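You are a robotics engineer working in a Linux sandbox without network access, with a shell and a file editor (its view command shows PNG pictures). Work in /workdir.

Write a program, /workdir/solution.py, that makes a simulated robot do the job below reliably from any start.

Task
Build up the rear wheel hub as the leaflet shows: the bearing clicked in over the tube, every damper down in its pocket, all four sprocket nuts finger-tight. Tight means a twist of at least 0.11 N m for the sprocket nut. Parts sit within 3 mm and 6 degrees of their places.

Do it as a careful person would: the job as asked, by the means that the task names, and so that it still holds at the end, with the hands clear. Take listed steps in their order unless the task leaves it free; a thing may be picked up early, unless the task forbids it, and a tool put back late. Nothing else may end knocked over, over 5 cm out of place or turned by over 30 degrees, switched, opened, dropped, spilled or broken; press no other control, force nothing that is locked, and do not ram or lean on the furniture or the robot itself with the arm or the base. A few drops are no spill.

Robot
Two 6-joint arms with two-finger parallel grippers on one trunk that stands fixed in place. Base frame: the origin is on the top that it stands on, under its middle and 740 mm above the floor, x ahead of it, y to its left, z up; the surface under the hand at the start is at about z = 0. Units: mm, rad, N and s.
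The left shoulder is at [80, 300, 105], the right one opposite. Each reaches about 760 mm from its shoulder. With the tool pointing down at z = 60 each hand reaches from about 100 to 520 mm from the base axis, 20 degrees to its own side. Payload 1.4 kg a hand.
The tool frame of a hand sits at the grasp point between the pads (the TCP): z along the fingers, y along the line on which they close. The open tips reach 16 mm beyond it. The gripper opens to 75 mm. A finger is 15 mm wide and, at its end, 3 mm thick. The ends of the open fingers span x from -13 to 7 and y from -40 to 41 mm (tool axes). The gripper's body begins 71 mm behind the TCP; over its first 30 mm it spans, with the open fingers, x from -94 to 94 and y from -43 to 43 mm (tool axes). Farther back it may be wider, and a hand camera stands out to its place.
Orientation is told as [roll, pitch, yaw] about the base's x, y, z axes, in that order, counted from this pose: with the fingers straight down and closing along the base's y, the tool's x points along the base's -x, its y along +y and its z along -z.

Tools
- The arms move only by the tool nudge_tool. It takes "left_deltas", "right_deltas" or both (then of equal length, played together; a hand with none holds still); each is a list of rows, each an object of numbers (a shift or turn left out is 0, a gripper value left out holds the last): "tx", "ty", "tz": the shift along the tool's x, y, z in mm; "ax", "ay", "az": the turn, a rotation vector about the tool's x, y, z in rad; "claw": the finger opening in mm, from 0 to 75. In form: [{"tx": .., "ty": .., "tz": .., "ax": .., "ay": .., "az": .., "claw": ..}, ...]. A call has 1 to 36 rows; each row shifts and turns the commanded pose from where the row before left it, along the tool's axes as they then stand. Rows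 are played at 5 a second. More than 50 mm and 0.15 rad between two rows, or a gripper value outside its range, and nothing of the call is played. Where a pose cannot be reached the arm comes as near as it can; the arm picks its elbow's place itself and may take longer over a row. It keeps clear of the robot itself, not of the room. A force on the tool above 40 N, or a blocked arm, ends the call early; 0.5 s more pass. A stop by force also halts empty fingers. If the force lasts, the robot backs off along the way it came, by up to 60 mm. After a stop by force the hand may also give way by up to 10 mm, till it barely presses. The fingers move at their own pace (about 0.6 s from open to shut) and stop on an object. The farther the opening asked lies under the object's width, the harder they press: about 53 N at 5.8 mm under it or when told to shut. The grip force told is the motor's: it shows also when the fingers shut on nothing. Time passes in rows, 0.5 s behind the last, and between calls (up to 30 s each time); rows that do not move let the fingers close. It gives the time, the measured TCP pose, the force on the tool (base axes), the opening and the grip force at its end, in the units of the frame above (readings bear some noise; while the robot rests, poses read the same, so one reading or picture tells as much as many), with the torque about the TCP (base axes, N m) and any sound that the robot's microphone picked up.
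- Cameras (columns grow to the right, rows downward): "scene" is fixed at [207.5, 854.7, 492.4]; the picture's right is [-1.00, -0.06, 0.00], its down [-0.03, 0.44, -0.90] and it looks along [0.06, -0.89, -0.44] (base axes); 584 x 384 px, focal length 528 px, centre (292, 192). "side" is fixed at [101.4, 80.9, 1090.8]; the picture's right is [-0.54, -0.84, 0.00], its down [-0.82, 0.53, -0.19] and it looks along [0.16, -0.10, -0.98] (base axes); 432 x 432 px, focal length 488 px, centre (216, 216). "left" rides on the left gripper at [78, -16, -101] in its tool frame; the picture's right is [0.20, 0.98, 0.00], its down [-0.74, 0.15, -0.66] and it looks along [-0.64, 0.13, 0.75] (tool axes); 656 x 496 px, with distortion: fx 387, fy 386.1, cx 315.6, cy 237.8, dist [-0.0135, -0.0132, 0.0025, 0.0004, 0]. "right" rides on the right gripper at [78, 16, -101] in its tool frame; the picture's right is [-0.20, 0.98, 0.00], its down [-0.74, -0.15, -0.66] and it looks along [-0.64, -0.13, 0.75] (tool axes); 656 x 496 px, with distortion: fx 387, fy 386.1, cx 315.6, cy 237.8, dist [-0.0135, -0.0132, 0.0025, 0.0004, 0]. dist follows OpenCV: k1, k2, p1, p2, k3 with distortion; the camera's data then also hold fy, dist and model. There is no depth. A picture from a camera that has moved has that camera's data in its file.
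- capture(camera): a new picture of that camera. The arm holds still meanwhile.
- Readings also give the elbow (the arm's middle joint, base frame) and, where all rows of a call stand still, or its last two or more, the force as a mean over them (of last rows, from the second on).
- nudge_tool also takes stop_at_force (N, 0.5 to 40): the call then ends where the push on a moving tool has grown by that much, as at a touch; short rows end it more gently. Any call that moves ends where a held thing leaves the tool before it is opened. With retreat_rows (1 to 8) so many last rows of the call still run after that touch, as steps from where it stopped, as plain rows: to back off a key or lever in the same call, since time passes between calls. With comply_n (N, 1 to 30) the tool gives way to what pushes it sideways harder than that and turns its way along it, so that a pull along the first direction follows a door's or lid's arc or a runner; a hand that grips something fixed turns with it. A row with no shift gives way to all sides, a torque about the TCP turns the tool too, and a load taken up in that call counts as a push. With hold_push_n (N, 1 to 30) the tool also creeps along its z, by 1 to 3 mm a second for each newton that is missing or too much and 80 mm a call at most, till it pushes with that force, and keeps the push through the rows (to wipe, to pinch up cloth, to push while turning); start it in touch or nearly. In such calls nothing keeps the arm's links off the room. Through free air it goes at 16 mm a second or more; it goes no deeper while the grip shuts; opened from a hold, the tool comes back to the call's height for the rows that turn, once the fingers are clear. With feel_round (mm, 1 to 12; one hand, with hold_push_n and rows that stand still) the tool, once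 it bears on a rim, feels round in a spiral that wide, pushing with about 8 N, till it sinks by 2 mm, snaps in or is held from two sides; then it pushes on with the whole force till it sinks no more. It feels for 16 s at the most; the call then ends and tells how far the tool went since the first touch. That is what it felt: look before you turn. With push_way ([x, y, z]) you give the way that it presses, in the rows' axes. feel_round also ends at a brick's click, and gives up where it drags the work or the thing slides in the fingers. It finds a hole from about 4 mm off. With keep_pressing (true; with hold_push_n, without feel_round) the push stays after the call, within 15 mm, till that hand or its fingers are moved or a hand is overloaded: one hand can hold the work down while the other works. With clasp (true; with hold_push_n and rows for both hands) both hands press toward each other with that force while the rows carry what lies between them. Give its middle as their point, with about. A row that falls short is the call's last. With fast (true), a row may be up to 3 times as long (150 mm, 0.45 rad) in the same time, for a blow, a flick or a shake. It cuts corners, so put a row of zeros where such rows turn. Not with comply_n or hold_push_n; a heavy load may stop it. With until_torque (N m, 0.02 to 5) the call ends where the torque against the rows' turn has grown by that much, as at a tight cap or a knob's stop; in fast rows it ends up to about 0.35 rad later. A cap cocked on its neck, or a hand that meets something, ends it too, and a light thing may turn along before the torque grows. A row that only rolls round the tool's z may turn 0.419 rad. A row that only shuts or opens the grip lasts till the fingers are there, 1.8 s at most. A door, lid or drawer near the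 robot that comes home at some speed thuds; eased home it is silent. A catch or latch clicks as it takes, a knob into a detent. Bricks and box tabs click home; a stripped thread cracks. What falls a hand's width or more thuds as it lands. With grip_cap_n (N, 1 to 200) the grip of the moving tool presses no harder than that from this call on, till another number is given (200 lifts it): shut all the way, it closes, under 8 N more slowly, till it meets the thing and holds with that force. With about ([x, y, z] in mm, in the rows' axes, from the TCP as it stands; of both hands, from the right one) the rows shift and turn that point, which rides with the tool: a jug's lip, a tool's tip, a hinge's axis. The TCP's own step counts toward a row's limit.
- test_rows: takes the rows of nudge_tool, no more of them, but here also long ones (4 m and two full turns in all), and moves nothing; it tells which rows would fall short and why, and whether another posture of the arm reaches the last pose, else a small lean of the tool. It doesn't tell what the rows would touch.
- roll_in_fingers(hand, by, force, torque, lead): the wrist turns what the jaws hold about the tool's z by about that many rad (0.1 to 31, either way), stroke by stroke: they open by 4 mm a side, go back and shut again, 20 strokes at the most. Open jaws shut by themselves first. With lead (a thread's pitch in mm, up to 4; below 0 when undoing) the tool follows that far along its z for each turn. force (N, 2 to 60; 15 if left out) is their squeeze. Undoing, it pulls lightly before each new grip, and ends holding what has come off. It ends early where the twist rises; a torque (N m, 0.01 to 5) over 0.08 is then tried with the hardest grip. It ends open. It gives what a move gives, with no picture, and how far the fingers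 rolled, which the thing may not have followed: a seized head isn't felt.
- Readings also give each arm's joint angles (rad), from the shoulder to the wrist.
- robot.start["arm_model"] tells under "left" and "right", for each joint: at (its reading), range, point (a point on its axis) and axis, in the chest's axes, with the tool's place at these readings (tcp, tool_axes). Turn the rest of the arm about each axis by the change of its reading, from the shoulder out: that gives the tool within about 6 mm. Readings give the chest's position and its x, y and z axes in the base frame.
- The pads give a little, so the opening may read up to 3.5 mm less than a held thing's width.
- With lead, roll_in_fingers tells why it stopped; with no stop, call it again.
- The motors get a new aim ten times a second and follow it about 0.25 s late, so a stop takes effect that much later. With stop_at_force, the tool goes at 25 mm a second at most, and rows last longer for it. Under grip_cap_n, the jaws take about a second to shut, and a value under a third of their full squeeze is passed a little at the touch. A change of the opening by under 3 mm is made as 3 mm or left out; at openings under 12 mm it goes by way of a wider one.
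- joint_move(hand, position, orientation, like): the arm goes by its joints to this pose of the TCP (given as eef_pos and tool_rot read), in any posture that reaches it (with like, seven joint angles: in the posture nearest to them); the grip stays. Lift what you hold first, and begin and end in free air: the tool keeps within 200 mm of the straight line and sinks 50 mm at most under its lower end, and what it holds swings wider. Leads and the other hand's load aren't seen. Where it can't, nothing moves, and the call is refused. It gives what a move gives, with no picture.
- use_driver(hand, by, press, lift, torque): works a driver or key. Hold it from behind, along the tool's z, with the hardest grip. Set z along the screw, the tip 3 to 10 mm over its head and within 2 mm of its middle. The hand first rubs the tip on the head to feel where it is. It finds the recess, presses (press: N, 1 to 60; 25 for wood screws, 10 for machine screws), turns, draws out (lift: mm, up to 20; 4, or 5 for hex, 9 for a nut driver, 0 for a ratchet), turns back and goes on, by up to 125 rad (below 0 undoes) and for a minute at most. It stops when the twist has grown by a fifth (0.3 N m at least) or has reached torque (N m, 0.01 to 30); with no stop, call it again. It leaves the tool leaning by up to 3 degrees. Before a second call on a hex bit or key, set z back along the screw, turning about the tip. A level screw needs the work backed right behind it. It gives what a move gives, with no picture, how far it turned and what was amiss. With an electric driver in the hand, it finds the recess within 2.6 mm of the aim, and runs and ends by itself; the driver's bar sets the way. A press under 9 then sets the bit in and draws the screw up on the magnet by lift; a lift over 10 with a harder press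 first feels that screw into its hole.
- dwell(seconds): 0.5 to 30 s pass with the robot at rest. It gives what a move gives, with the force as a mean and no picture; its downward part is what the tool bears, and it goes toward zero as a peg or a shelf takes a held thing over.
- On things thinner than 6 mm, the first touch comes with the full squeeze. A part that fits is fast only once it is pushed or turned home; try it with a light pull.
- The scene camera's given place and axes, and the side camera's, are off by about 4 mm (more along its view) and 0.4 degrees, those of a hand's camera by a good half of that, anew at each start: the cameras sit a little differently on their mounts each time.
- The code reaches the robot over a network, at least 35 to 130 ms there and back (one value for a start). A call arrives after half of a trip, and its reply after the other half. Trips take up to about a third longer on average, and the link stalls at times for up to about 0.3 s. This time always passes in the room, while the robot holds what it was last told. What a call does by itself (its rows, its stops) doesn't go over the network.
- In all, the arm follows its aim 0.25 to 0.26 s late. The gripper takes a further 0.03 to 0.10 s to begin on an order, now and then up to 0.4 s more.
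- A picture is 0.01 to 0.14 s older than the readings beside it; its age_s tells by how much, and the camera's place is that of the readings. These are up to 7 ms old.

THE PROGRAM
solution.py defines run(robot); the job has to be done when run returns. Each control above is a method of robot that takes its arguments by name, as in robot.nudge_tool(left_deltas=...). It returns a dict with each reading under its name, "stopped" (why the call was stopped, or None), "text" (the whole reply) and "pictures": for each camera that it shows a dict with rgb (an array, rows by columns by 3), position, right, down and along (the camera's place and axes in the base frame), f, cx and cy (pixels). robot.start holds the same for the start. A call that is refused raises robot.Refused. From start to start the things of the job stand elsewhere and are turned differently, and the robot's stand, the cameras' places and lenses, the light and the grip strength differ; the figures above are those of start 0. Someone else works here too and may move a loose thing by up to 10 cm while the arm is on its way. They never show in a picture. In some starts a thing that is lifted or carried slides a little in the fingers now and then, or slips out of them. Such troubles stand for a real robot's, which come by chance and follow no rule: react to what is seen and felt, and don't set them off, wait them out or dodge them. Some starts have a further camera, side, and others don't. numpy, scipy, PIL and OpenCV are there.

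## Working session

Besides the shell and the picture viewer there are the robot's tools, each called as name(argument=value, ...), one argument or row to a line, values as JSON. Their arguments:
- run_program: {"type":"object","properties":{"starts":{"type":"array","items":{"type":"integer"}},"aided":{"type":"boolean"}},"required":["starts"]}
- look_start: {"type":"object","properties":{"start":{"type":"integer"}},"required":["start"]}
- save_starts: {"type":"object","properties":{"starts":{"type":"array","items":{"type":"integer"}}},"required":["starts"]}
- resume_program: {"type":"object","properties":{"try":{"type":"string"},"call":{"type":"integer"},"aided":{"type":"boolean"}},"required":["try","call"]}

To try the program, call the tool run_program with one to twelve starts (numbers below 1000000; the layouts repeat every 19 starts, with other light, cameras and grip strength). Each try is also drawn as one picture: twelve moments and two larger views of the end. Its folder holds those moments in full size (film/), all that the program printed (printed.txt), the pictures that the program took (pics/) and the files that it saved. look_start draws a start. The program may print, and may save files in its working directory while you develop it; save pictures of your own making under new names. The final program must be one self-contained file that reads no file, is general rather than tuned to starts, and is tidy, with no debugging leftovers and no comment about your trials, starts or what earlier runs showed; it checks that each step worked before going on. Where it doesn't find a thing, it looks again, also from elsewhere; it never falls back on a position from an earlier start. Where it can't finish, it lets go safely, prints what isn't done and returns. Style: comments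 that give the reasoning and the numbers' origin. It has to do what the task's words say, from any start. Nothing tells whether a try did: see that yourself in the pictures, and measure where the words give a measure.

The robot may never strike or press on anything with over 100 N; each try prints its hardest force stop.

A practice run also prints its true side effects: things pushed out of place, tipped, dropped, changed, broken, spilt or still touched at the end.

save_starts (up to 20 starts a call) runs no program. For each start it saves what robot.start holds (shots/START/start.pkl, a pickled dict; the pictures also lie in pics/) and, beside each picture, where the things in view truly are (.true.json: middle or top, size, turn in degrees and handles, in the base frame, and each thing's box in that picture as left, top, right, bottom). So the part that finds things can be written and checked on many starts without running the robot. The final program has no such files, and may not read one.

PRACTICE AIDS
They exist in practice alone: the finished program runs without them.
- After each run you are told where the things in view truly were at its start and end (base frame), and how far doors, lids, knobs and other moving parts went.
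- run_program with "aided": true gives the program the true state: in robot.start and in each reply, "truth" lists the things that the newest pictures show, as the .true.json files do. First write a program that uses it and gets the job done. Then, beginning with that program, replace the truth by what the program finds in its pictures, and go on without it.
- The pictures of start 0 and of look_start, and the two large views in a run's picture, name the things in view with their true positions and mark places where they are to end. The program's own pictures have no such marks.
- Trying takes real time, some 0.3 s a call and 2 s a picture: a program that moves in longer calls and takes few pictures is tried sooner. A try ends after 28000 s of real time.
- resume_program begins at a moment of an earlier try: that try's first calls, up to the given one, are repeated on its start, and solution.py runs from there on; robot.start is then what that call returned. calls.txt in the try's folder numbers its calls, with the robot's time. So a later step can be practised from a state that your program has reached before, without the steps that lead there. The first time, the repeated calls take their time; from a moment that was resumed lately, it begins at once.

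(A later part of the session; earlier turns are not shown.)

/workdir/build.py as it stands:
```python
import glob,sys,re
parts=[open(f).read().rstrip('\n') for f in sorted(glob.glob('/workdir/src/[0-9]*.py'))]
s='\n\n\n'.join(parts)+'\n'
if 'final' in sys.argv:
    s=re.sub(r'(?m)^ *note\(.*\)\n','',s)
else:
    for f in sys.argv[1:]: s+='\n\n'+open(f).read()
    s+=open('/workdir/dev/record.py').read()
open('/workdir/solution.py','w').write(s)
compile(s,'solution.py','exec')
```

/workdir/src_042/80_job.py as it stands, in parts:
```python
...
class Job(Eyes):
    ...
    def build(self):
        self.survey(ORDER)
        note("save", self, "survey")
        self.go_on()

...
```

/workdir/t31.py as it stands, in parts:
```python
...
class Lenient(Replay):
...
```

```bash
cd /workdir && head -c 29000 src/80_job.py
```

```text
# ---------------------------------------------------------------- the job

ORDER = [TUBE, BEARING] + 4 * [DAMPER] + [CARRIER, SPROCKET] + 4 * [NUT] + [COLLAR]  # as the leaflet numbers them
PITCH = 1.25  # of the M8 studs
NUT_CLEAR, NUT_LIGHT = 23.0, 10.5  # openings: 4 mm off its corners, and some 20 N on its flats


class Job(Eyes):
    def __init__(self, robot):
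        super().__init__(robot)
        self.planner, self.to_do, self.plan = Planner(self.room, self.arms), list(ORDER), None

    def build(self):
        self.survey(ORDER)
        note("save", self, "survey")
        self.go_on()

    def go_on(self):
        while self.to_do:
            self.mount(self.to_do[0])
            self.to_do.pop(0)
            note("save", self, "left%d" % len(self.to_do))

    def mount(self, kind):
        """Gets one part from the table into its place. After a trouble it goes on from wherever the part then is."""
        self.plan, troubled, failures = None, False, 0
        self.planner.failures, self.planner.daring = Counter(), 0.0
        for arm in self.arms:
            arm.barred = []
        for _ in range(16):
            try:
                if troubled:
                    self.recover()
                troubled = False
                if not (self.plan and (self.plan.arm.held or self.plan.part in self.room.assembly)):
                    self.plan, failures = self.choose(kind), 0
                    self.take(self.plan)
                if self.plan.arm.held:
                    self.plan = self.onward(self.plan, failures > 2)
                    if not self.plan.seats:
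                        self.put_down(self.plan)
                        continue
                    (self.start_nut if kind is NUT else self.insert)(self.plan)
                (self.screw if kind is NUT else self.secure)(self.plan)
                return
            except Trouble as trouble:
                note("TROUBLE", trouble)
                troubled, failures = True, failures + 1
                if self.plan:
                    self.planner.failures[self.plan.arm, self.plan.grip] += 1
        raise Stuck("the %s won't get into its place" % kind.name)

    def recover(self):
        """Gets the hands clear, finds out whether they still hold anything, and seeks what was lost."""
        for arm in self.arms:
            if np.abs(arm.goal - own(arm, PARK)).max() < 0.05 and not arm.held:
                continue
            if arm.held in self.room.assembly:
                # A nut that has been turned on its stud would take the carrier along.
                self.let_go(arm, NUT_CLEAR)
            elif arm.held:
                arm.set_claw(0)
                if arm.opening < 0.55 * self.plan.grip.width:
                    arm.held.pose = arm.tool @ arm.hold
                    self.lost.append(arm.held)
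                    self.room.things.remove(arm.held)
                    arm.held = None
            elif arm.reply[arm.name + "_gripper_force"] > 5:
                arm.set_claw(arm.opening + 10)
            arm.back_off(shift(z=25) @ arm.wanted if arm.held else arm.wanted @ shift(z=-25))
        while self.lost:
            self.seek([self.lost[-1].kind], self.lost[-1].middle)
            self.lost.pop()

    def give_up(self):
        """Puts down what a hand holds."""
        try:
            self.lost.clear()
            self.recover()
            if self.plan and self.plan.arm.held:
                self.put_down(self.onward(self.plan, True))
        except Trouble as trouble:
            print("could not put the part down:", trouble)

    def finish(self):
        for arm in self.arms:
            try:
                self.park(arm)
            except Trouble as trouble:
                print("could not park:", trouble)

    # ---- choosing

    def choose(self, kind):
        room = self.room
        if not room.loose(kind):
            self.seek([kind])
        if not room.loose(kind):
            # It may have been taken for a part of another kind.
            room.things, self.ghosts = room.besides(*room.loose(*RESTS)), []
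            self.seek([one for one in self.to_do if one in RESTS or one is kind])
        if not room.loose(kind):
            raise Stuck("no %s is to be found" % kind.name)
        plan = cheapest(filter(None, (self.planner.direct(part) for part in room.loose(kind))))
        # Beyond this cost a plan is at a joint's limit or within 2 mm of something.
        if not plan or plan.cost > 11:
            plan = cheapest(filter(None, [plan] + [self.planner.relayed(part) for part in room.loose(kind)]))
        if not plan:
            part = room.loose(kind)[0]
            if self.planner.daring > 2:
                self.ghosts.append(part)
                self.lose(part, "can't be reached")
            # The arm is soft, and a finger that grazes something by 2 mm slides past it.
            self.planner.daring += 0.7
            self.see_part(part, self.look_out(part.middle[None], np.ones(1), room.besides(part)))
            raise Trouble("the %s lies awkwardly" % kind.name)
        note("PLAN", kind.name, plan.part.middle.round(), int(tilt_of(plan.part.pose) / DEG), plan.arm.name, "lean", round(plan.grip.lean / DEG), "cost", float(plan.cost), plan.seats, apply(plan.end, kind.middle).round())
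        return plan

    def onward(self, plan, anew):
        """The plan for the part as the fingers really hold it. anew: it is to be put down and taken again."""
        arm, part, grip = plan.arm, plan.part, plan.grip
        held = plan.ending(0.0, plan.origin, False)  # back where it came from, unless there is a better place
        held.grip = grip.as_held(arm.hold)
        cost, mouth = self.planner.seating(arm, held.grip, part) if plan.seats and not anew else (np.inf, None)
        if np.isfinite(cost):
            plan = held.ending(cost, mouth, True)
        else:
            self.planner.failures[arm, grip] += plan.seats
            plan = self.planner.putting(part, [held]) or held
        plan.grip = grip
        note("  onward", plan.seats, float(cost), apply(plan.end, part.kind.middle).round(), int(tilt_of(plan.end) / DEG))
        return plan

    # ---- taking and putting down

    def take(self, plan):
        arm, grip, part = plan.arm, plan.grip, plan.part
        part.pose = part.pose @ plan.symmetry
        for _ in range(3):
            tool = part.pose @ grip.tool
            hover = arm.joints_for(tool @ shift(z=-HOVER))
            self.travel(arm, hover, OPEN if self.room.clearance(arm, hover, OPEN) > 5 else grip.opening)
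            self.see_part(part, arm.look())
            # Each look moves the part by up to a millimetre, which mustn't undo a tight plan.
            if not np.isfinite(self.planner.taking(arm, grip, part.pose[None], part, 1.2)[0]):
                raise Trouble("the %s lies otherwise than it seemed" % part.kind.name)
            change = difference(part.pose @ grip.tool, tool)
            if np.linalg.norm(change[:3]) < 15 * DEG and np.linalg.norm(change[3:]) < 10:
                break
        tool = part.pose @ grip.tool
        path = arm.line(tool @ shift(z=-HOVER / 2))
        arm.play(np.vstack([path, path[-1], path[-1]]), {0: grip.opening})
        arm.settle()
        arm.glide(tool, 5.0)
        arm.settle()
        hold, plan.origin = inverse(arm.tool) @ part.pose, part.pose
        arm.set_claw(0)
        note("  took", part.kind.name, arm.opening, difference(arm.tool, tool) * [57, 57, 57, 1, 1, 1])
        if arm.opening < 3:
            self.ghosts.append(part)
            self.lose(part, "wasn't between the fingers")
        # The pads give by up to 3.5 mm; a nut held by its flange is 4 mm wider.
        if not -5 < arm.opening - grip.width < 4:
            raise Trouble("the fingers didn't close on the %s as they should" % part.kind.name)
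        # Closing centres the part between the fingers.
        arm.held, arm.hold = part, shift(y=place(inverse(grip.tool))[1] - place(hold)[1]) @ hold
        for each in self.arms:
            each.heard_click = False
        arm.back_off(shift(z=10) @ tool @ shift(z=12 - HOVER))
        self.see_held(plan, arm.look(), 1.0)

    def let_go(self, arm, opening):
        arm.held.pose, arm.held = arm.tool @ arm.hold, None
        arm.set_claw(opening)

    def put_down(self, plan):
        arm, part = plan.arm, plan.part
        tool = plan.end @ inverse(arm.hold)
        self.travel(arm, arm.joints_for(shift(z=25) @ tool))
        arm.glide(shift(z=9) @ tool, 8.0)
        arm.take_up_lag()
        # Heights are known to about 2 mm here, and the arm is soft.
        arm.glide(shift(z=-2.5) @ tool, 4.0)
        self.let_go(arm, plan.grip.opening)
        level = apply(plan.end, part.kind.points)[:, 2].min()
        attitude = turn(Z, yaw_of(plan.end)) if tilt_of(plan.end) < 50 * DEG else turn(rotvec(plan.end))
        part.pose = set_on(part.kind, attitude, *apply(plan.end, part.kind.middle)[:2], level)
        part.flat, part.level = True, part.pose[2, 3]
        arm.back_off(tool @ shift(z=-HOVER))

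    # ---- getting a part into its seat

    def tool_over(self, plan, height):
        """The tool's pose that holds the part so high over its mouth."""
        return self.room.base.pose @ shift(z=height) @ plan.end @ inverse(plan.arm.hold)

    def approach(self, plan):
        """Brings the held part to 3 mm over its mouth, by pictures that show both."""
        arm = plan.arm
        self.travel(arm, lifted(arm.joints_for(self.tool_over(plan, OVER_MOUTH)), 0.05))
        for heights in ([OVER_MOUTH, 3.0], None):
            view = arm.look()
            self.see_held(plan, view)
            self.see_base(view)
            arm.take_up_lag()
            if heights:
                arm.play(np.vstack([arm.line(self.tool_over(plan, heights[0])), arm.joints_for(self.tool_over(plan, heights[1]))]))
        note("  trim", arm.trim[3:])

    def peck(self, arm, last, aim, depth):
        """Lifts the part off the last aim, if any, and lowers it to depth below a new one."""
        rise = [] if last is None else [arm.line(shift(z=7) @ last, 5.0), arm.joints_for(shift(z=7) @ aim)]
        arm.play(np.vstack(rise + [arm.joints_for(shift(z=np.r_[3, 3, np.linspace(0.5, -depth, 4)]) @ aim)]))

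    def offset(self, plan, view):
        """The step from the mouth to the held part's foot, while that may be touching."""
        foot = shift(*plan.part.kind.middle[:2])
        base = self.fit_base(view, FLEX * plan.arm.lag)
        return difference(view.tool @ plan.arm.hold @ foot, base @ plan.end @ foot)

    def standing(self, plan, least):
        """That step, from a new picture. least: how deep a part must seem to be to count as having entered."""
        arm, kind, view = plan.arm, plan.part.kind, plan.arm.look()
        self.see_held(plan, view)
        step = self.offset(plan, view)
        if arm.lag > 2 and kind in (TUBE, BEARING, COLLAR, NUT) and -step[5] < min(least, 8):
            # The picture tells a small part's distance to 2 mm only. But one that is held up stands on the mouth or its chamfer.
            note("   by ray", step[5])
            step[3:] += arm.raise_hold(np.clip(step[5], 0 if kind is NUT else -0.7, 0) - step[5])
        note("   stands", step * [57, 57, 57, 1, 1, 1], "lag", float(arm.lag), arm.reply[arm.name + "_contact_force"])
        if tilt_of(inverse(self.room.base.pose @ plan.end) @ arm.wanted @ arm.hold) > 4.5 * DEG:
            raise Trouble("the %s has tipped in the fingers" % kind.name)
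        return step

    def turn_held(self, arm, angles, sink=0.0):
        """Turns the held part about its upright middle line, as far as the joints allow."""
        axis = apply(arm.wanted @ arm.hold, arm.held.kind.middle)
        path = arm.joints_for(shift(z=-sink) @ about(axis, turn(Z, angles)) @ arm.wanted)
        able = arm.spare(path) > 0.02
        arm.play(path[able] if able.any() else arm.goal[None])

    def corrected(self, plan, aim, step):
        """The next aim. A fifth of the miss is left, since part of it is chance, and so is a slant of 1.5 degrees."""
        kind, held, mouth = plan.part.kind, aim @ plan.arm.hold, self.room.base.pose @ plan.end
        foot, slant = apply(held, kind.middle * [1, 1, 0]), np.cross(held[:3, 2], mouth[:3, 2])
        turning = unit(slant) * max(np.linalg.norm(slant) - 1.5 * DEG, 0) - 0.7 * step[2] * Z * (kind in (DAMPER, CARRIER, SPROCKET))
        return shift(*-0.8 * step[3:5], mouth[2, 3] - foot[2]) @ about(foot, turn(turning)) @ aim

    def insert(self, plan):
        """Each move ends up to a millimetre off, more than most seats allow. So it pecks, looks and corrects."""
        arm, seat = plan.arm, plan.seat
        twist = seat.twist * np.array([1, 2, 3, 2, 1, 0, -1, -2, -3, -2, -1, 0]) / 3
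        self.approach(plan)
        last, aim = None, self.tool_over(plan, 0)
        for _ in range(8):
            for stage, (depth, least) in enumerate(seat.stages):
                if stage:
                    arm.glide(shift(z=-depth) @ aim, 3.0)
                else:
                    self.peck(arm, last, aim, depth)
                step = self.standing(plan, least)
                entered = -step[5] > least
                if not entered and np.linalg.norm(step[3:5]) < 2.2:
                    # Turned to and fro on a rim, a part rolls toward the hole's middle.
                    self.turn_held(arm, twist)
                    entered = -self.standing(plan, least)[5] > least
                if not entered:
                    break
            else:
                self.room.assembly.append(plan.part)
                self.let_go(arm, plan.grip.width + 7)
                self.withdraw(arm, seat.entry + OVER_MOUTH)
                return
            last, aim = aim, self.corrected(plan, aim, step)
        raise Trouble("the %s doesn't go in" % plan.part.kind.name)

    def withdraw(self, arm, height):
        arm.back_off(shift(z=height) @ arm.wanted)
        arm.play(arm.filled([lifted(arm.goal, 0.08)] * 3), {0: OPEN})

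    # ---- getting it home

    def secure(self, plan):
        """Makes sure that the part has gone home."""
        plan.part.pose = self.room.base.pose @ shift(z=-plan.seat.depth) @ plan.end
        # Black parts, and the tube deep in its bore, show too badly in their seats.
        (self.secure_by_feel if plan.part.kind in (TUBE, DAMPER, COLLAR) else self.secure_by_sight)(plan)
        self.take_as_home(plan)

    def secure_by_feel(self, plan):
        high = plan.seat.depth - plan.seat.enough
        for beyond in (8, 12, 15):
            high = self.press(plan, high, beyond)
            if high < -5:
                self.room.assembly.remove(plan.part)
                self.lose(plan.part, "isn't in its seat")
            if high < 1.8:
                return
        raise Stuck("the %s is stuck short of its place" % plan.part.kind.name)

    def secure_by_sight(self, plan):
        part, felt = plan.part, None
        for presses in range(3):
            high, tilt = self.see_seated(plan)
            if part.kind is BEARING:
                # Before its click it stands 2.2 mm high, so without the sound the picture must be clear about it.
                clicked = any(arm.heard_click for arm in self.arms)
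                home = clicked and (high or 0) < 2.5 or presses > 0 and high is not None and high < 0.6
            else:
                home = high is not None and high < 1.8 and tilt < 3.5 * DEG or felt is not None and abs(felt) < 1.8
            if home:
                return
            if presses == 2 or high is not None and tilt > 7 * DEG:
                break
            felt = self.press(plan, plan.seat.depth - plan.seat.enough if high is None else high, 21 if part.kind is BEARING else 8)
        self.room.assembly.remove(part)
        part.flat = False
        raise Trouble("the %s is stuck short of its place" % part.kind.name)

    def take_as_home(self, plan):
        room, part, below = self.room, plan.part, self.room.base
        part.pose = below.pose @ shift(z=-plan.seat.depth) @ plan.end
        if part.kind is CARRIER:
            room.base, part.level = part, below.level + place(plan.end)[2] - plan.seat.depth
        elif part.kind is SPROCKET:
            room.things.remove(part)
            room.assembly.remove(part)
            below.kind = WHEEL

    def press(self, plan, high, beyond):
        """Pushes on a part's top with the fingertips. Returns how far above home they find it.

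        high: how far above home it may stand. beyond: by how many mm the command may pass the tips; each adds 1.7 N.
        """
        way = self.planner.pressing(plan)
        if not way:
            raise Trouble("the %s can't be pressed" % plan.part.kind.name)
        arm, tool, over = way.arm, way.end @ way.grip.tool, max(high, 0) + 6
        self.planner.failures[arm, way.grip] += 1
        self.travel(arm, lifted(arm.joints_for(shift(z=over) @ self.room.base.pose @ tool), 0.04), way.grip.opening)
        arm.glide(shift(z=over) @ self.room.base.pose @ tool, 6.0)
        self.see_base(arm.look())
        arm.take_up_lag()
        aim = self.room.base.pose @ tool
        arm.play(arm.joints_for(shift(z=[over, over]) @ aim))
        depth = min(beyond, 12) - max(high, 0)
        while True:
            arm.glide(shift(z=-depth) @ aim, 3.0)
            note("  press", float(depth), float(arm.lag), arm.reply[arm.name + "_contact_force"], arm.heard_click)
            if arm.heard_click or depth > beyond - 1 or arm.lag > beyond:
                break
            depth = min(depth + (3 if arm.lag > 4 else 8), beyond)
        view = arm.look()
        # The tips touch some 0.8 mm before their outline does.
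        high = place(view.tool)[2] - place(self.fit_base(view, FLEX * arm.lag) @ tool)[2] - 0.8
        note("  felt", float(high), way.arm.name, round(way.grip.lean / DEG))
        self.withdraw(arm, depth + over)
        return high

    # ---- the nuts

    def start_nut(self, plan):
        """Stands the nut on its stud, where it drops by 4 mm if it is well centred, and starts its thread."""
        arm, seat = plan.arm, plan.seat
        self.approach(plan)
        last, aim = None, self.tool_over(plan, 0)
        for _ in range(14):
            self.peck(arm, last, aim, seat.entry)
            step = self.standing(plan, seat.enough)
            if -step[5] > seat.enough or np.linalg.norm(step[3:5]) < 1.5:
                if self.thread_takes(plan):
                    return self.let_go(arm, NUT_CLEAR)
                # So it stood on top of the stud, however deep it seemed.
                step[3:] += arm.raise_hold(-step[5])
            last, aim = aim, self.corrected(plan, aim, step)
        raise Trouble("the nut doesn't take the thread")

    def thread_takes(self, plan):
        """Turns the nut under a push of some 8 N, and tells whether it then stays on its stud under a pull of 12 N."""
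        arm = plan.arm
        self.room.assembly.append(plan.part)
        self.turn_held(arm, -np.arange(1, 16) * 7 * DEG, np.clip(5 - arm.lag, 0, 3))
        view = arm.look()
        before = inverse(view.tool) @ self.fit_base(view, FLEX * arm.lag)
        arm.glide(shift(z=arm.lag + 7.5) @ arm.wanted, 4.0)
        view = arm.look().behind([plan.part])
        # The carrier only lies in the hub, so a nut in its thread may lift it at that side.
        guesses = [view.tool @ before, slid(WHEEL.shape, self.room.base.pose, view, 24, 2.0)[1]]
        after = inverse(view.tool) @ likeliest(WHEEL.shape, guesses, view, [0.02, 0.02, 0.03, 3, 3, 3]).pose
        parted = np.linalg.norm(place(after @ plan.end) - place(before @ plan.end))
        note("   pulled", float(parted), "lag", float(arm.lag))
        # The thread's play and the pads give under 1 mm. A free hand moves by 3 mm or more, the rest is lost in the arm.
        if parted < 1.7:
            arm.glide(shift(z=-5.5) @ arm.wanted, 4.0)
            return True
        self.room.assembly.remove(plan.part)
        return False

    def back_to_nut(self, plan, depth):
        """Sets the open fingers around a nut that was left on its stud. Returns how far down that it is."""
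        arm = plan.arm
        self.travel(arm, lifted(arm.joints_for(self.room.base.pose @ shift(z=16 - depth) @ plan.end @ plan.grip.tool), 0.03), NUT_CLEAR + 3)
        depth = self.nut_depth(plan, depth)
        if depth is None:
            self.room.assembly.remove(plan.part)
            self.lose(plan.part, "has come off its stud")
        onto = self.room.base.pose @ shift(z=-depth) @ plan.end @ plan.grip.tool
        arm.glide(shift(z=14) @ onto)
        arm.settle()
        arm.glide(onto, 4.0)
        return depth

    def screw(self, plan):
        """Runs the nut down in strokes, fast while it is well above the sprocket, and tightens it."""
        seat, nut = plan.seat, plan.part
        depth = np.clip(place(self.room.base.pose @ plan.end)[2] - place(nut.pose)[2], 2.5, seat.depth)
        if np.linalg.norm(place(nut.pose @ plan.grip.tool) - place(plan.arm.wanted)) > 14:
            self.plan = plan = self.planner.regripping(plan) or plan
            depth = self.back_to_nut(plan, depth)
        arm, grip = plan.arm, plan.grip
        arm.trim, free, gain = np.zeros(6), 0.04, 0.0
        for _ in range(22):
            seen = self.nut_depth(plan, depth + gain)
            stalled = gain > 0 and seen is not None and seen - depth < 0.3 * gain
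            depth = depth + gain if seen is None else seen
            nut.pose = self.room.base.pose @ shift(z=-depth) @ plan.end
            here = nut.pose @ turn(Z, yaw_of(inverse(nut.pose) @ arm.wanted @ inverse(grip.tool)))
            rooms = turning_room(arm, grip, here, (0, -1))
            back, fore = (np.cumprod(way[1:] > np.minimum(way[:-1], 0.035)).sum() * TURN_STEPS[1] for way in (np.roll(rooms[::-1], 1), rooms))
            if back + fore < 45 * DEG:
                raise Trouble("there is no room to turn the nut")
            # A light grip that meets the seat slips over the nut's corners; only a full one can tighten it.
            fast = depth < seat.depth - 0.7 and not stalled

            def turned(angles, lead, sink=0.0):
                return arm.joints_for(here @ shift(z=-sink - lead * (angles + back) / (2 * np.pi)) @ turn(Z, -angles) @ grip.tool)

            backs = np.linspace(0, -back, int(back / 0.4) + 2)[1:]
            # Two rows pass before the fingers close, since the hand swings some millimetres wide and comes to rest late.
            arm.play(np.vstack([arm.goal, turned(np.r_[backs, [-back] * 3], 0)]), {0: NUT_CLEAR, len(backs) + 3: NUT_LIGHT * fast}, fast=True)
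            if arm.opening < (NUT_LIGHT + 0.6 if fast else 7):
                raise Trouble("the fingers have missed the nut")
            fores = np.linspace(-back, fore, int((back + fore) / (0.4 if fast else 0.12)) + 2)[1:]
            options = {"fast": True, "until_torque": 0.3} if fast else {"until_torque": 0.15}
            gain = PITCH * (back + fore) / (2 * np.pi)
            # One that stays at the top of its stud hasn't found the thread, and gets a push.
            if arm.play(turned(np.r_[fores, fore], PITCH, 4.0 * (stalled and depth < 7)), **options):
                free = np.clip(arm.twist, 0.02, 0.07) if fast else free
                note("  stroke", round(back / DEG), round(fore / DEG), fast, arm.opening, arm.twist)
            elif self.tighten(plan, free):
                depth = self.nut_depth(plan, seat.depth - 1)
                arm.set_claw(NUT_CLEAR)
                if depth is not None and depth < seat.depth - 1.5:
                    raise Trouble("the nut jams on its stud")
                nut.pose = self.room.base.pose @ shift(z=-seat.depth) @ plan.end
                return self.withdraw(arm, 16)
        raise Trouble("the nut doesn't come tight")

    def tighten(self, plan, free):
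        """Goes on in small steps, and tells whether the nut is tight. free: the twist that is read while it spins.

        The task asks for 0.11 N m. The wheel starts to turn along on its mat at about 0.3 N m.
        """
        arm, start, opening = plan.arm, self.fit_base(plan.arm.look()), plan.arm.opening
        for _ in range(7):
            axis = place(arm.wanted @ inverse(plan.grip.tool))
            path = arm.joints_for(about(axis, turn(Z, [-0.06, -0.06])) @ arm.wanted)
            if arm.spare(path).min() < 0.0:
                return False
            arm.play(path)
            twist, along = arm.twist - free, -yaw_of(inverse(start) @ self.fit_base(arm.look()))
            note("  tighten", arm.twist, "free", free, "along", float(along / DEG), arm.opening)
            # A nut that forces the full grip apart, or drags the wheel round, won't take much more.
            if twist > 0.22 or twist > 0.14 and (arm.opening > opening + 0.6 or along > 3 * DEG):
                return True
            if along > 6 * DEG:
                break
        return False


def run(robot):
    job = Job(robot)
    try:
        job.build()
    except (Stuck, Trouble) as trouble:
        job.give_up()
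        print("stopped: %s. Not done: %s." % (trouble, ", ".join(kind.name for kind in job.to_do)))
    job.finish()
```

```bash
cd /workdir && sleep 240; cat v/t30_0.txt v/t30_1.txt; pgrep -fa t30
```

```text
007_start23 L4 19s 11 of 9 odd ['nut(418,17) t0/0 e101 s22 c0.75 w3', 'nut(507,35) t179/0 e128 s18 c0.75 w1'] missed []
007_start25 L6 19s 11 of 11 odd [] missed []
007_start27 L8 12s 11 of 11 odd [] missed []
007_start31 L12 16s 11 of 9 odd ['nut(474,-46) t0/0 e106 s17 c0.69 w3', 'nut(197,36) t0/0 e153 s26 c0.74 w2'] missed []
007_start35 L16 48s 11 of 11 odd [] missed []
035_start38 L0 13s 11 of 11 odd [] missed []
035_start47 L9 27s 11 of 11 odd ['nut(491,108) t179/0 e19 s19 c0.83 w1'] missed ['nut(116,-196)t0']
036_start42 L4 34s 11 of 9 odd ['nut(419,20) t0/0 e101 s22 c0.75 w3', 'nut(508,39) t179/0 e128 s19 c0.76 w1'] missed []
036_start48 L10 44s 11 of 11 odd ['nut(136,72) t179/0 e1 s15 c0.59 w2'] missed []
007_start24 L5 17s 11 of 11 odd [] missed []
007_start26 L7 17s 11 of 11 odd [] missed []
007_start29 L10 23s 11 of 11 odd [] missed []
007_start34 L15 29s 11 of 11 odd [] missed []
007_start37 L18 54s 11 of 11 odd [] missed []
035_start41 L3 16s 11 of 10 odd ['nut(416,12) t0/0 e117 s21 c0.77 w2'] missed []
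035_start49 L11 23s 11 of 11 odd [] missed []
036_start44 L6 33s 11 of 11 odd [] missed []
```

```bash
cd /workdir && sleep 330; tail -n +10 v/t30_0.txt; tail -n +9 v/t30_1.txt; pgrep -fa t30; cat t31.py
```

```text
036_start57 L0 13s 11 of 11 odd [] missed []
036_start56 L18 38s 11 of 11 odd [] missed []
# lenient replay of a recorded run from a checkpoint, synced by captures
from ds import *
import sys,lib
cv2.setNumThreads(1)
class Lenient(Replay):
    def __getattr__(s,name):
        def call(**kw):
            if name=='test_rows': return {'text':'every row is in reach'}
            while s.n+1<len(s.calls) and s.calls[s.n+1][0]=='test_rows': s.n+=1
            if name=='capture':
                while s.n+1<len(s.calls) and s.calls[s.n+1][0]!='capture': s.n+=1
                if s.n+1>=len(s.calls) or s.calls[s.n+1][1]!=kw: raise EndOfReplay(s.n)
                s.n+=1; return s.calls[s.n][2]
            if s.n+1>=len(s.calls): raise EndOfReplay(s.n)
            if s.calls[s.n+1][0]=='nudge_tool': s.n+=1; return s.calls[s.n][2]
            return dict(next(c[2] for c in s.calls[s.n::-1] if c[0]=='nudge_tool'),stopped=None,text='')
        return call
def job_at(name,ckname,R):
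    job=lib._load(f'/workdir/runs/{name}/{ckname}.ck',R,Job); room=job.room
    if not isinstance(room.mat,Thing):
        room.mat=Thing(MAT,shift(*place(room.mat)[:2])@turn(Z,yaw_of(room.board.pose))); room.things+=[room.mat,Thing(SURROUNDINGS,room.board.pose)]
    return job
if __name__=='__main__':
  name=sys.argv[1]; R=Lenient(name)
  def note(*a):
    if str(a[0])=='view': return
    if str(a[0])=='TROUBLE': print(R.n,*a); raise EndOfReplay(R.n)
    print(R.n,*[round(x,2) if isinstance(x,float) else x for x in a],flush=True)
  lib.note=note; np.set_printoptions(legacy='1.25',precision=1)
  for c in sys.argv[2:]:
    if not os.path.exists(f'/workdir/runs/{name}/{c}.ck'): continue
    job=job_at(name,c,R)
    try: job.mount(job.to_do[0])
    except EndOfReplay as e: print('END',e)
```

```bash
cd /workdir && cat > t53.py <<'EOF'
# survey + first mount, replayed leniently from the start
from t31 import *
name=sys.argv[1]; R=Lenient(name)
def note(*a):
    if str(a[0]) in('view','save') or str(a[0]).startswith('   at'): return
    print(R.n,*[round(x,2) if isinstance(x,float) else x for x in a],flush=True)
lib.note=note; np.set_printoptions(legacy='1.25',precision=1)
job=Job(R)
try: job.build()
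except EndOfReplay as e: print('END',e)
EOF
python3 build.py; (timeout 200 python3 t53.py 042_start204 > v/a1.txt 2>&1 &); timeout 200 python3 t53.py 042_start190 > v/a2.txt 2>&1; cut -c1-220 v/a1.txt | head -30; cut -c1-220 v/a2.txt | head -40
```

```text
17 fingers 0.8
32 fingers 0.8
32 first sightings [('hub', 'r', 0.87), ('hub', 'r', 0.89), ('sprocket', 'l', 0.92), ('carrier', 'l', 0.8), ('sprocket', 'l', 0.92), ('carrier', 'l', 0.84), ('hub', 'l', 0.87), ('sprocket', 'l', 0.9), ('hub', 'l', 0.86),
32 sightings 28 misfit 0.9 1.7
32 sightings 28 misfit 1.2 2.3
32 sightings 28 misfit 1.6 2.7
32 [('stand', array([ 29.,   0., 350.]), 0), ('hub', array([311.,  54.,  49.]), 0), ('carrier', array([281., 215.,  33.]), 0), ('sprocket', array([397., 324.,  29.]), 0), ('board', array([346.,  53.,   6.]), 0), ('mat', 
32 PLAN tube [173. -62.  20.] 0 left lean -8 cost 1.89 True [ 0.  0. 78.]
END 34
17 fingers 0.78
32 fingers 0.8
32 first sightings [('carrier', 'r', 0.85), ('sprocket', 'r', 0.85), ('hub', 'r', 0.86), ('hub', 'r', 0.81), ('carrier', 'r', 0.85), ('sprocket', 'l', 0.97), ('carrier', 'l', 0.87), ('sprocket', 'l', 0.96), ('hub', 'l', 
32 sightings 31 misfit 0.7 1.5
32 sightings 31 misfit 1.0 2.2
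32 sightings 31 misfit 1.2 2.8
32 [('stand', array([ 29.,   0., 350.]), 0), ('hub', array([325.,  12.,  49.]), 0), ('sprocket', array([404., 284.,  29.]), 0), ('carrier', array([291., 172.,  33.]), 0), ('board', array([360.,  12.,   6.]), 0), ('mat', 
32 PLAN tube [227.  53.  33.] 0 right lean -8 cost 2.36 True [ 0.  0. 78.]
35   board 0.95 24 [0.9 0.2 0. ]
35   see tube (121, 0.8, True, array([-0.3,  0.1, -0. ,  0.7,  1.3, -0.3]), 'z', 10.917328550119723)
40   took tube 17.1 [-0.1  0.1 -0.3  0.1  0.2 -0.8]
42   held tube 0.75 79 0.67 [-0.2  0.1  0.   1.2 -0.5  0.1] 17.1
42   onward True 1.48 [ 0.  0. 78.] 0
45   held tube 0.69 72 0.65 [-0.1 -0.1  0.  -0.2  0.2  0. ] 17.1
45   base hub 0.84 159 [ 0.1 -0.   0.  -1.8  1.   0.6]
47   held tube 0.69 70 0.64 [-0.2  0.4  0.   0.2  0.1 -0. ] 17.1
47   base hub 0.84 165 [ 0.1 -0.1  0.2 -0.8  0.9  1. ]
47   trim [-0.   1.8  0.2]
49   held tube 0.73 59 0.68 [-0.2  1.2  0.   0.7  0.1  0. ] 17.1
49   base hub 0.84 168 [ 0.1 -0.2 -0.1  0.   0.1  1.1]
49    stands [-0.8  1.4 -0.  -0.   0.4 -8.9] lag 0.37 [2.2, 3.3, 0.0]
51   held tube 0.67 48 0.68 [-0.   0.1  0.   0.3 -0.1 -0. ] 17.1
51   base hub 0.81 169 [ 0.1 -0.2 -0.1  0.  -0.1  0.9]
51    stands [ -0.8   1.5  -0.   -0.1   0.3 -20.6] lag -0.49 [3.2, 3.7, 1.6]
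58   base hub 0.85 172 [ 0.1  0.  -0.2  2.3 -3.2  0.9]
60   press -22.3 -1.02 [2.6, 2.7, 1.1] False
61   press -14.3 -1.32 [1.6, 2.9, 0.9] False
62   press -6.3 -0.54 [-0.8, -1.5, 0.8] False
63   press 1.7 2.52 [1.6, 4.1, 7.6] False
64   press 8.0 7.4 [-1.0, 1.7, 18.3] False
65   base hub 0.76 146 [-0.1  0.4 -0.1 -0.5 -1.  -1.1]
65   felt 0.87 right 0
67 PLAN bearing [159.  16.   7.] 0 right lean -8 cost 2.77 True [ 0.  0. 72.]
70   see bearing (248, 0.8, True, array([ 0.3, -0. ,  0. , -1. , -0.1,  0.1]), 'z', 0.7988017211035182)
75   took bearing 35.2 [ 0.4  0.1 -0.1  0.   0.5  0.8]
77   held bearing 0.8 262 0.76 [-0.1 -0.2  0.   0.7 -0.2  0. ] 35.2
77   onward True 1.88 [ 0.  0. 72.] 0
80   held bearing 0.76 266 0.76 [-0.1  0.1  0.   0.1  0.  -0.1] 35.2
80   base hub 0.76 133 [ 0.1 -0.  -0.  -1.4  0.5  0.7]
82   held bearing 0.79 290 0.79 [-0.2 -0.4  0.   0.   0.1 -0.1] 35.2
```

```bash
cd /workdir && python3 build.py && rm -rf src_044 && cp -r src src_044 && df -h /workdir | tail -1 && du -sh runs && tail -30 solution.py | head -5
```

```text
/dev/vda        252G   11G   71G  14% /
9.1G	runs
    n, d = U(open(path, 'rb')).load(); job = cls.__new__(cls); job.__dict__.update(d)
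    if robot is not None: robot.n = n
    for a in job.arms: a.__dict__.setdefault('bias', np.zeros(3))
    job.planner.__dict__.setdefault('daring', 0.0)
    for v in views.values():
```

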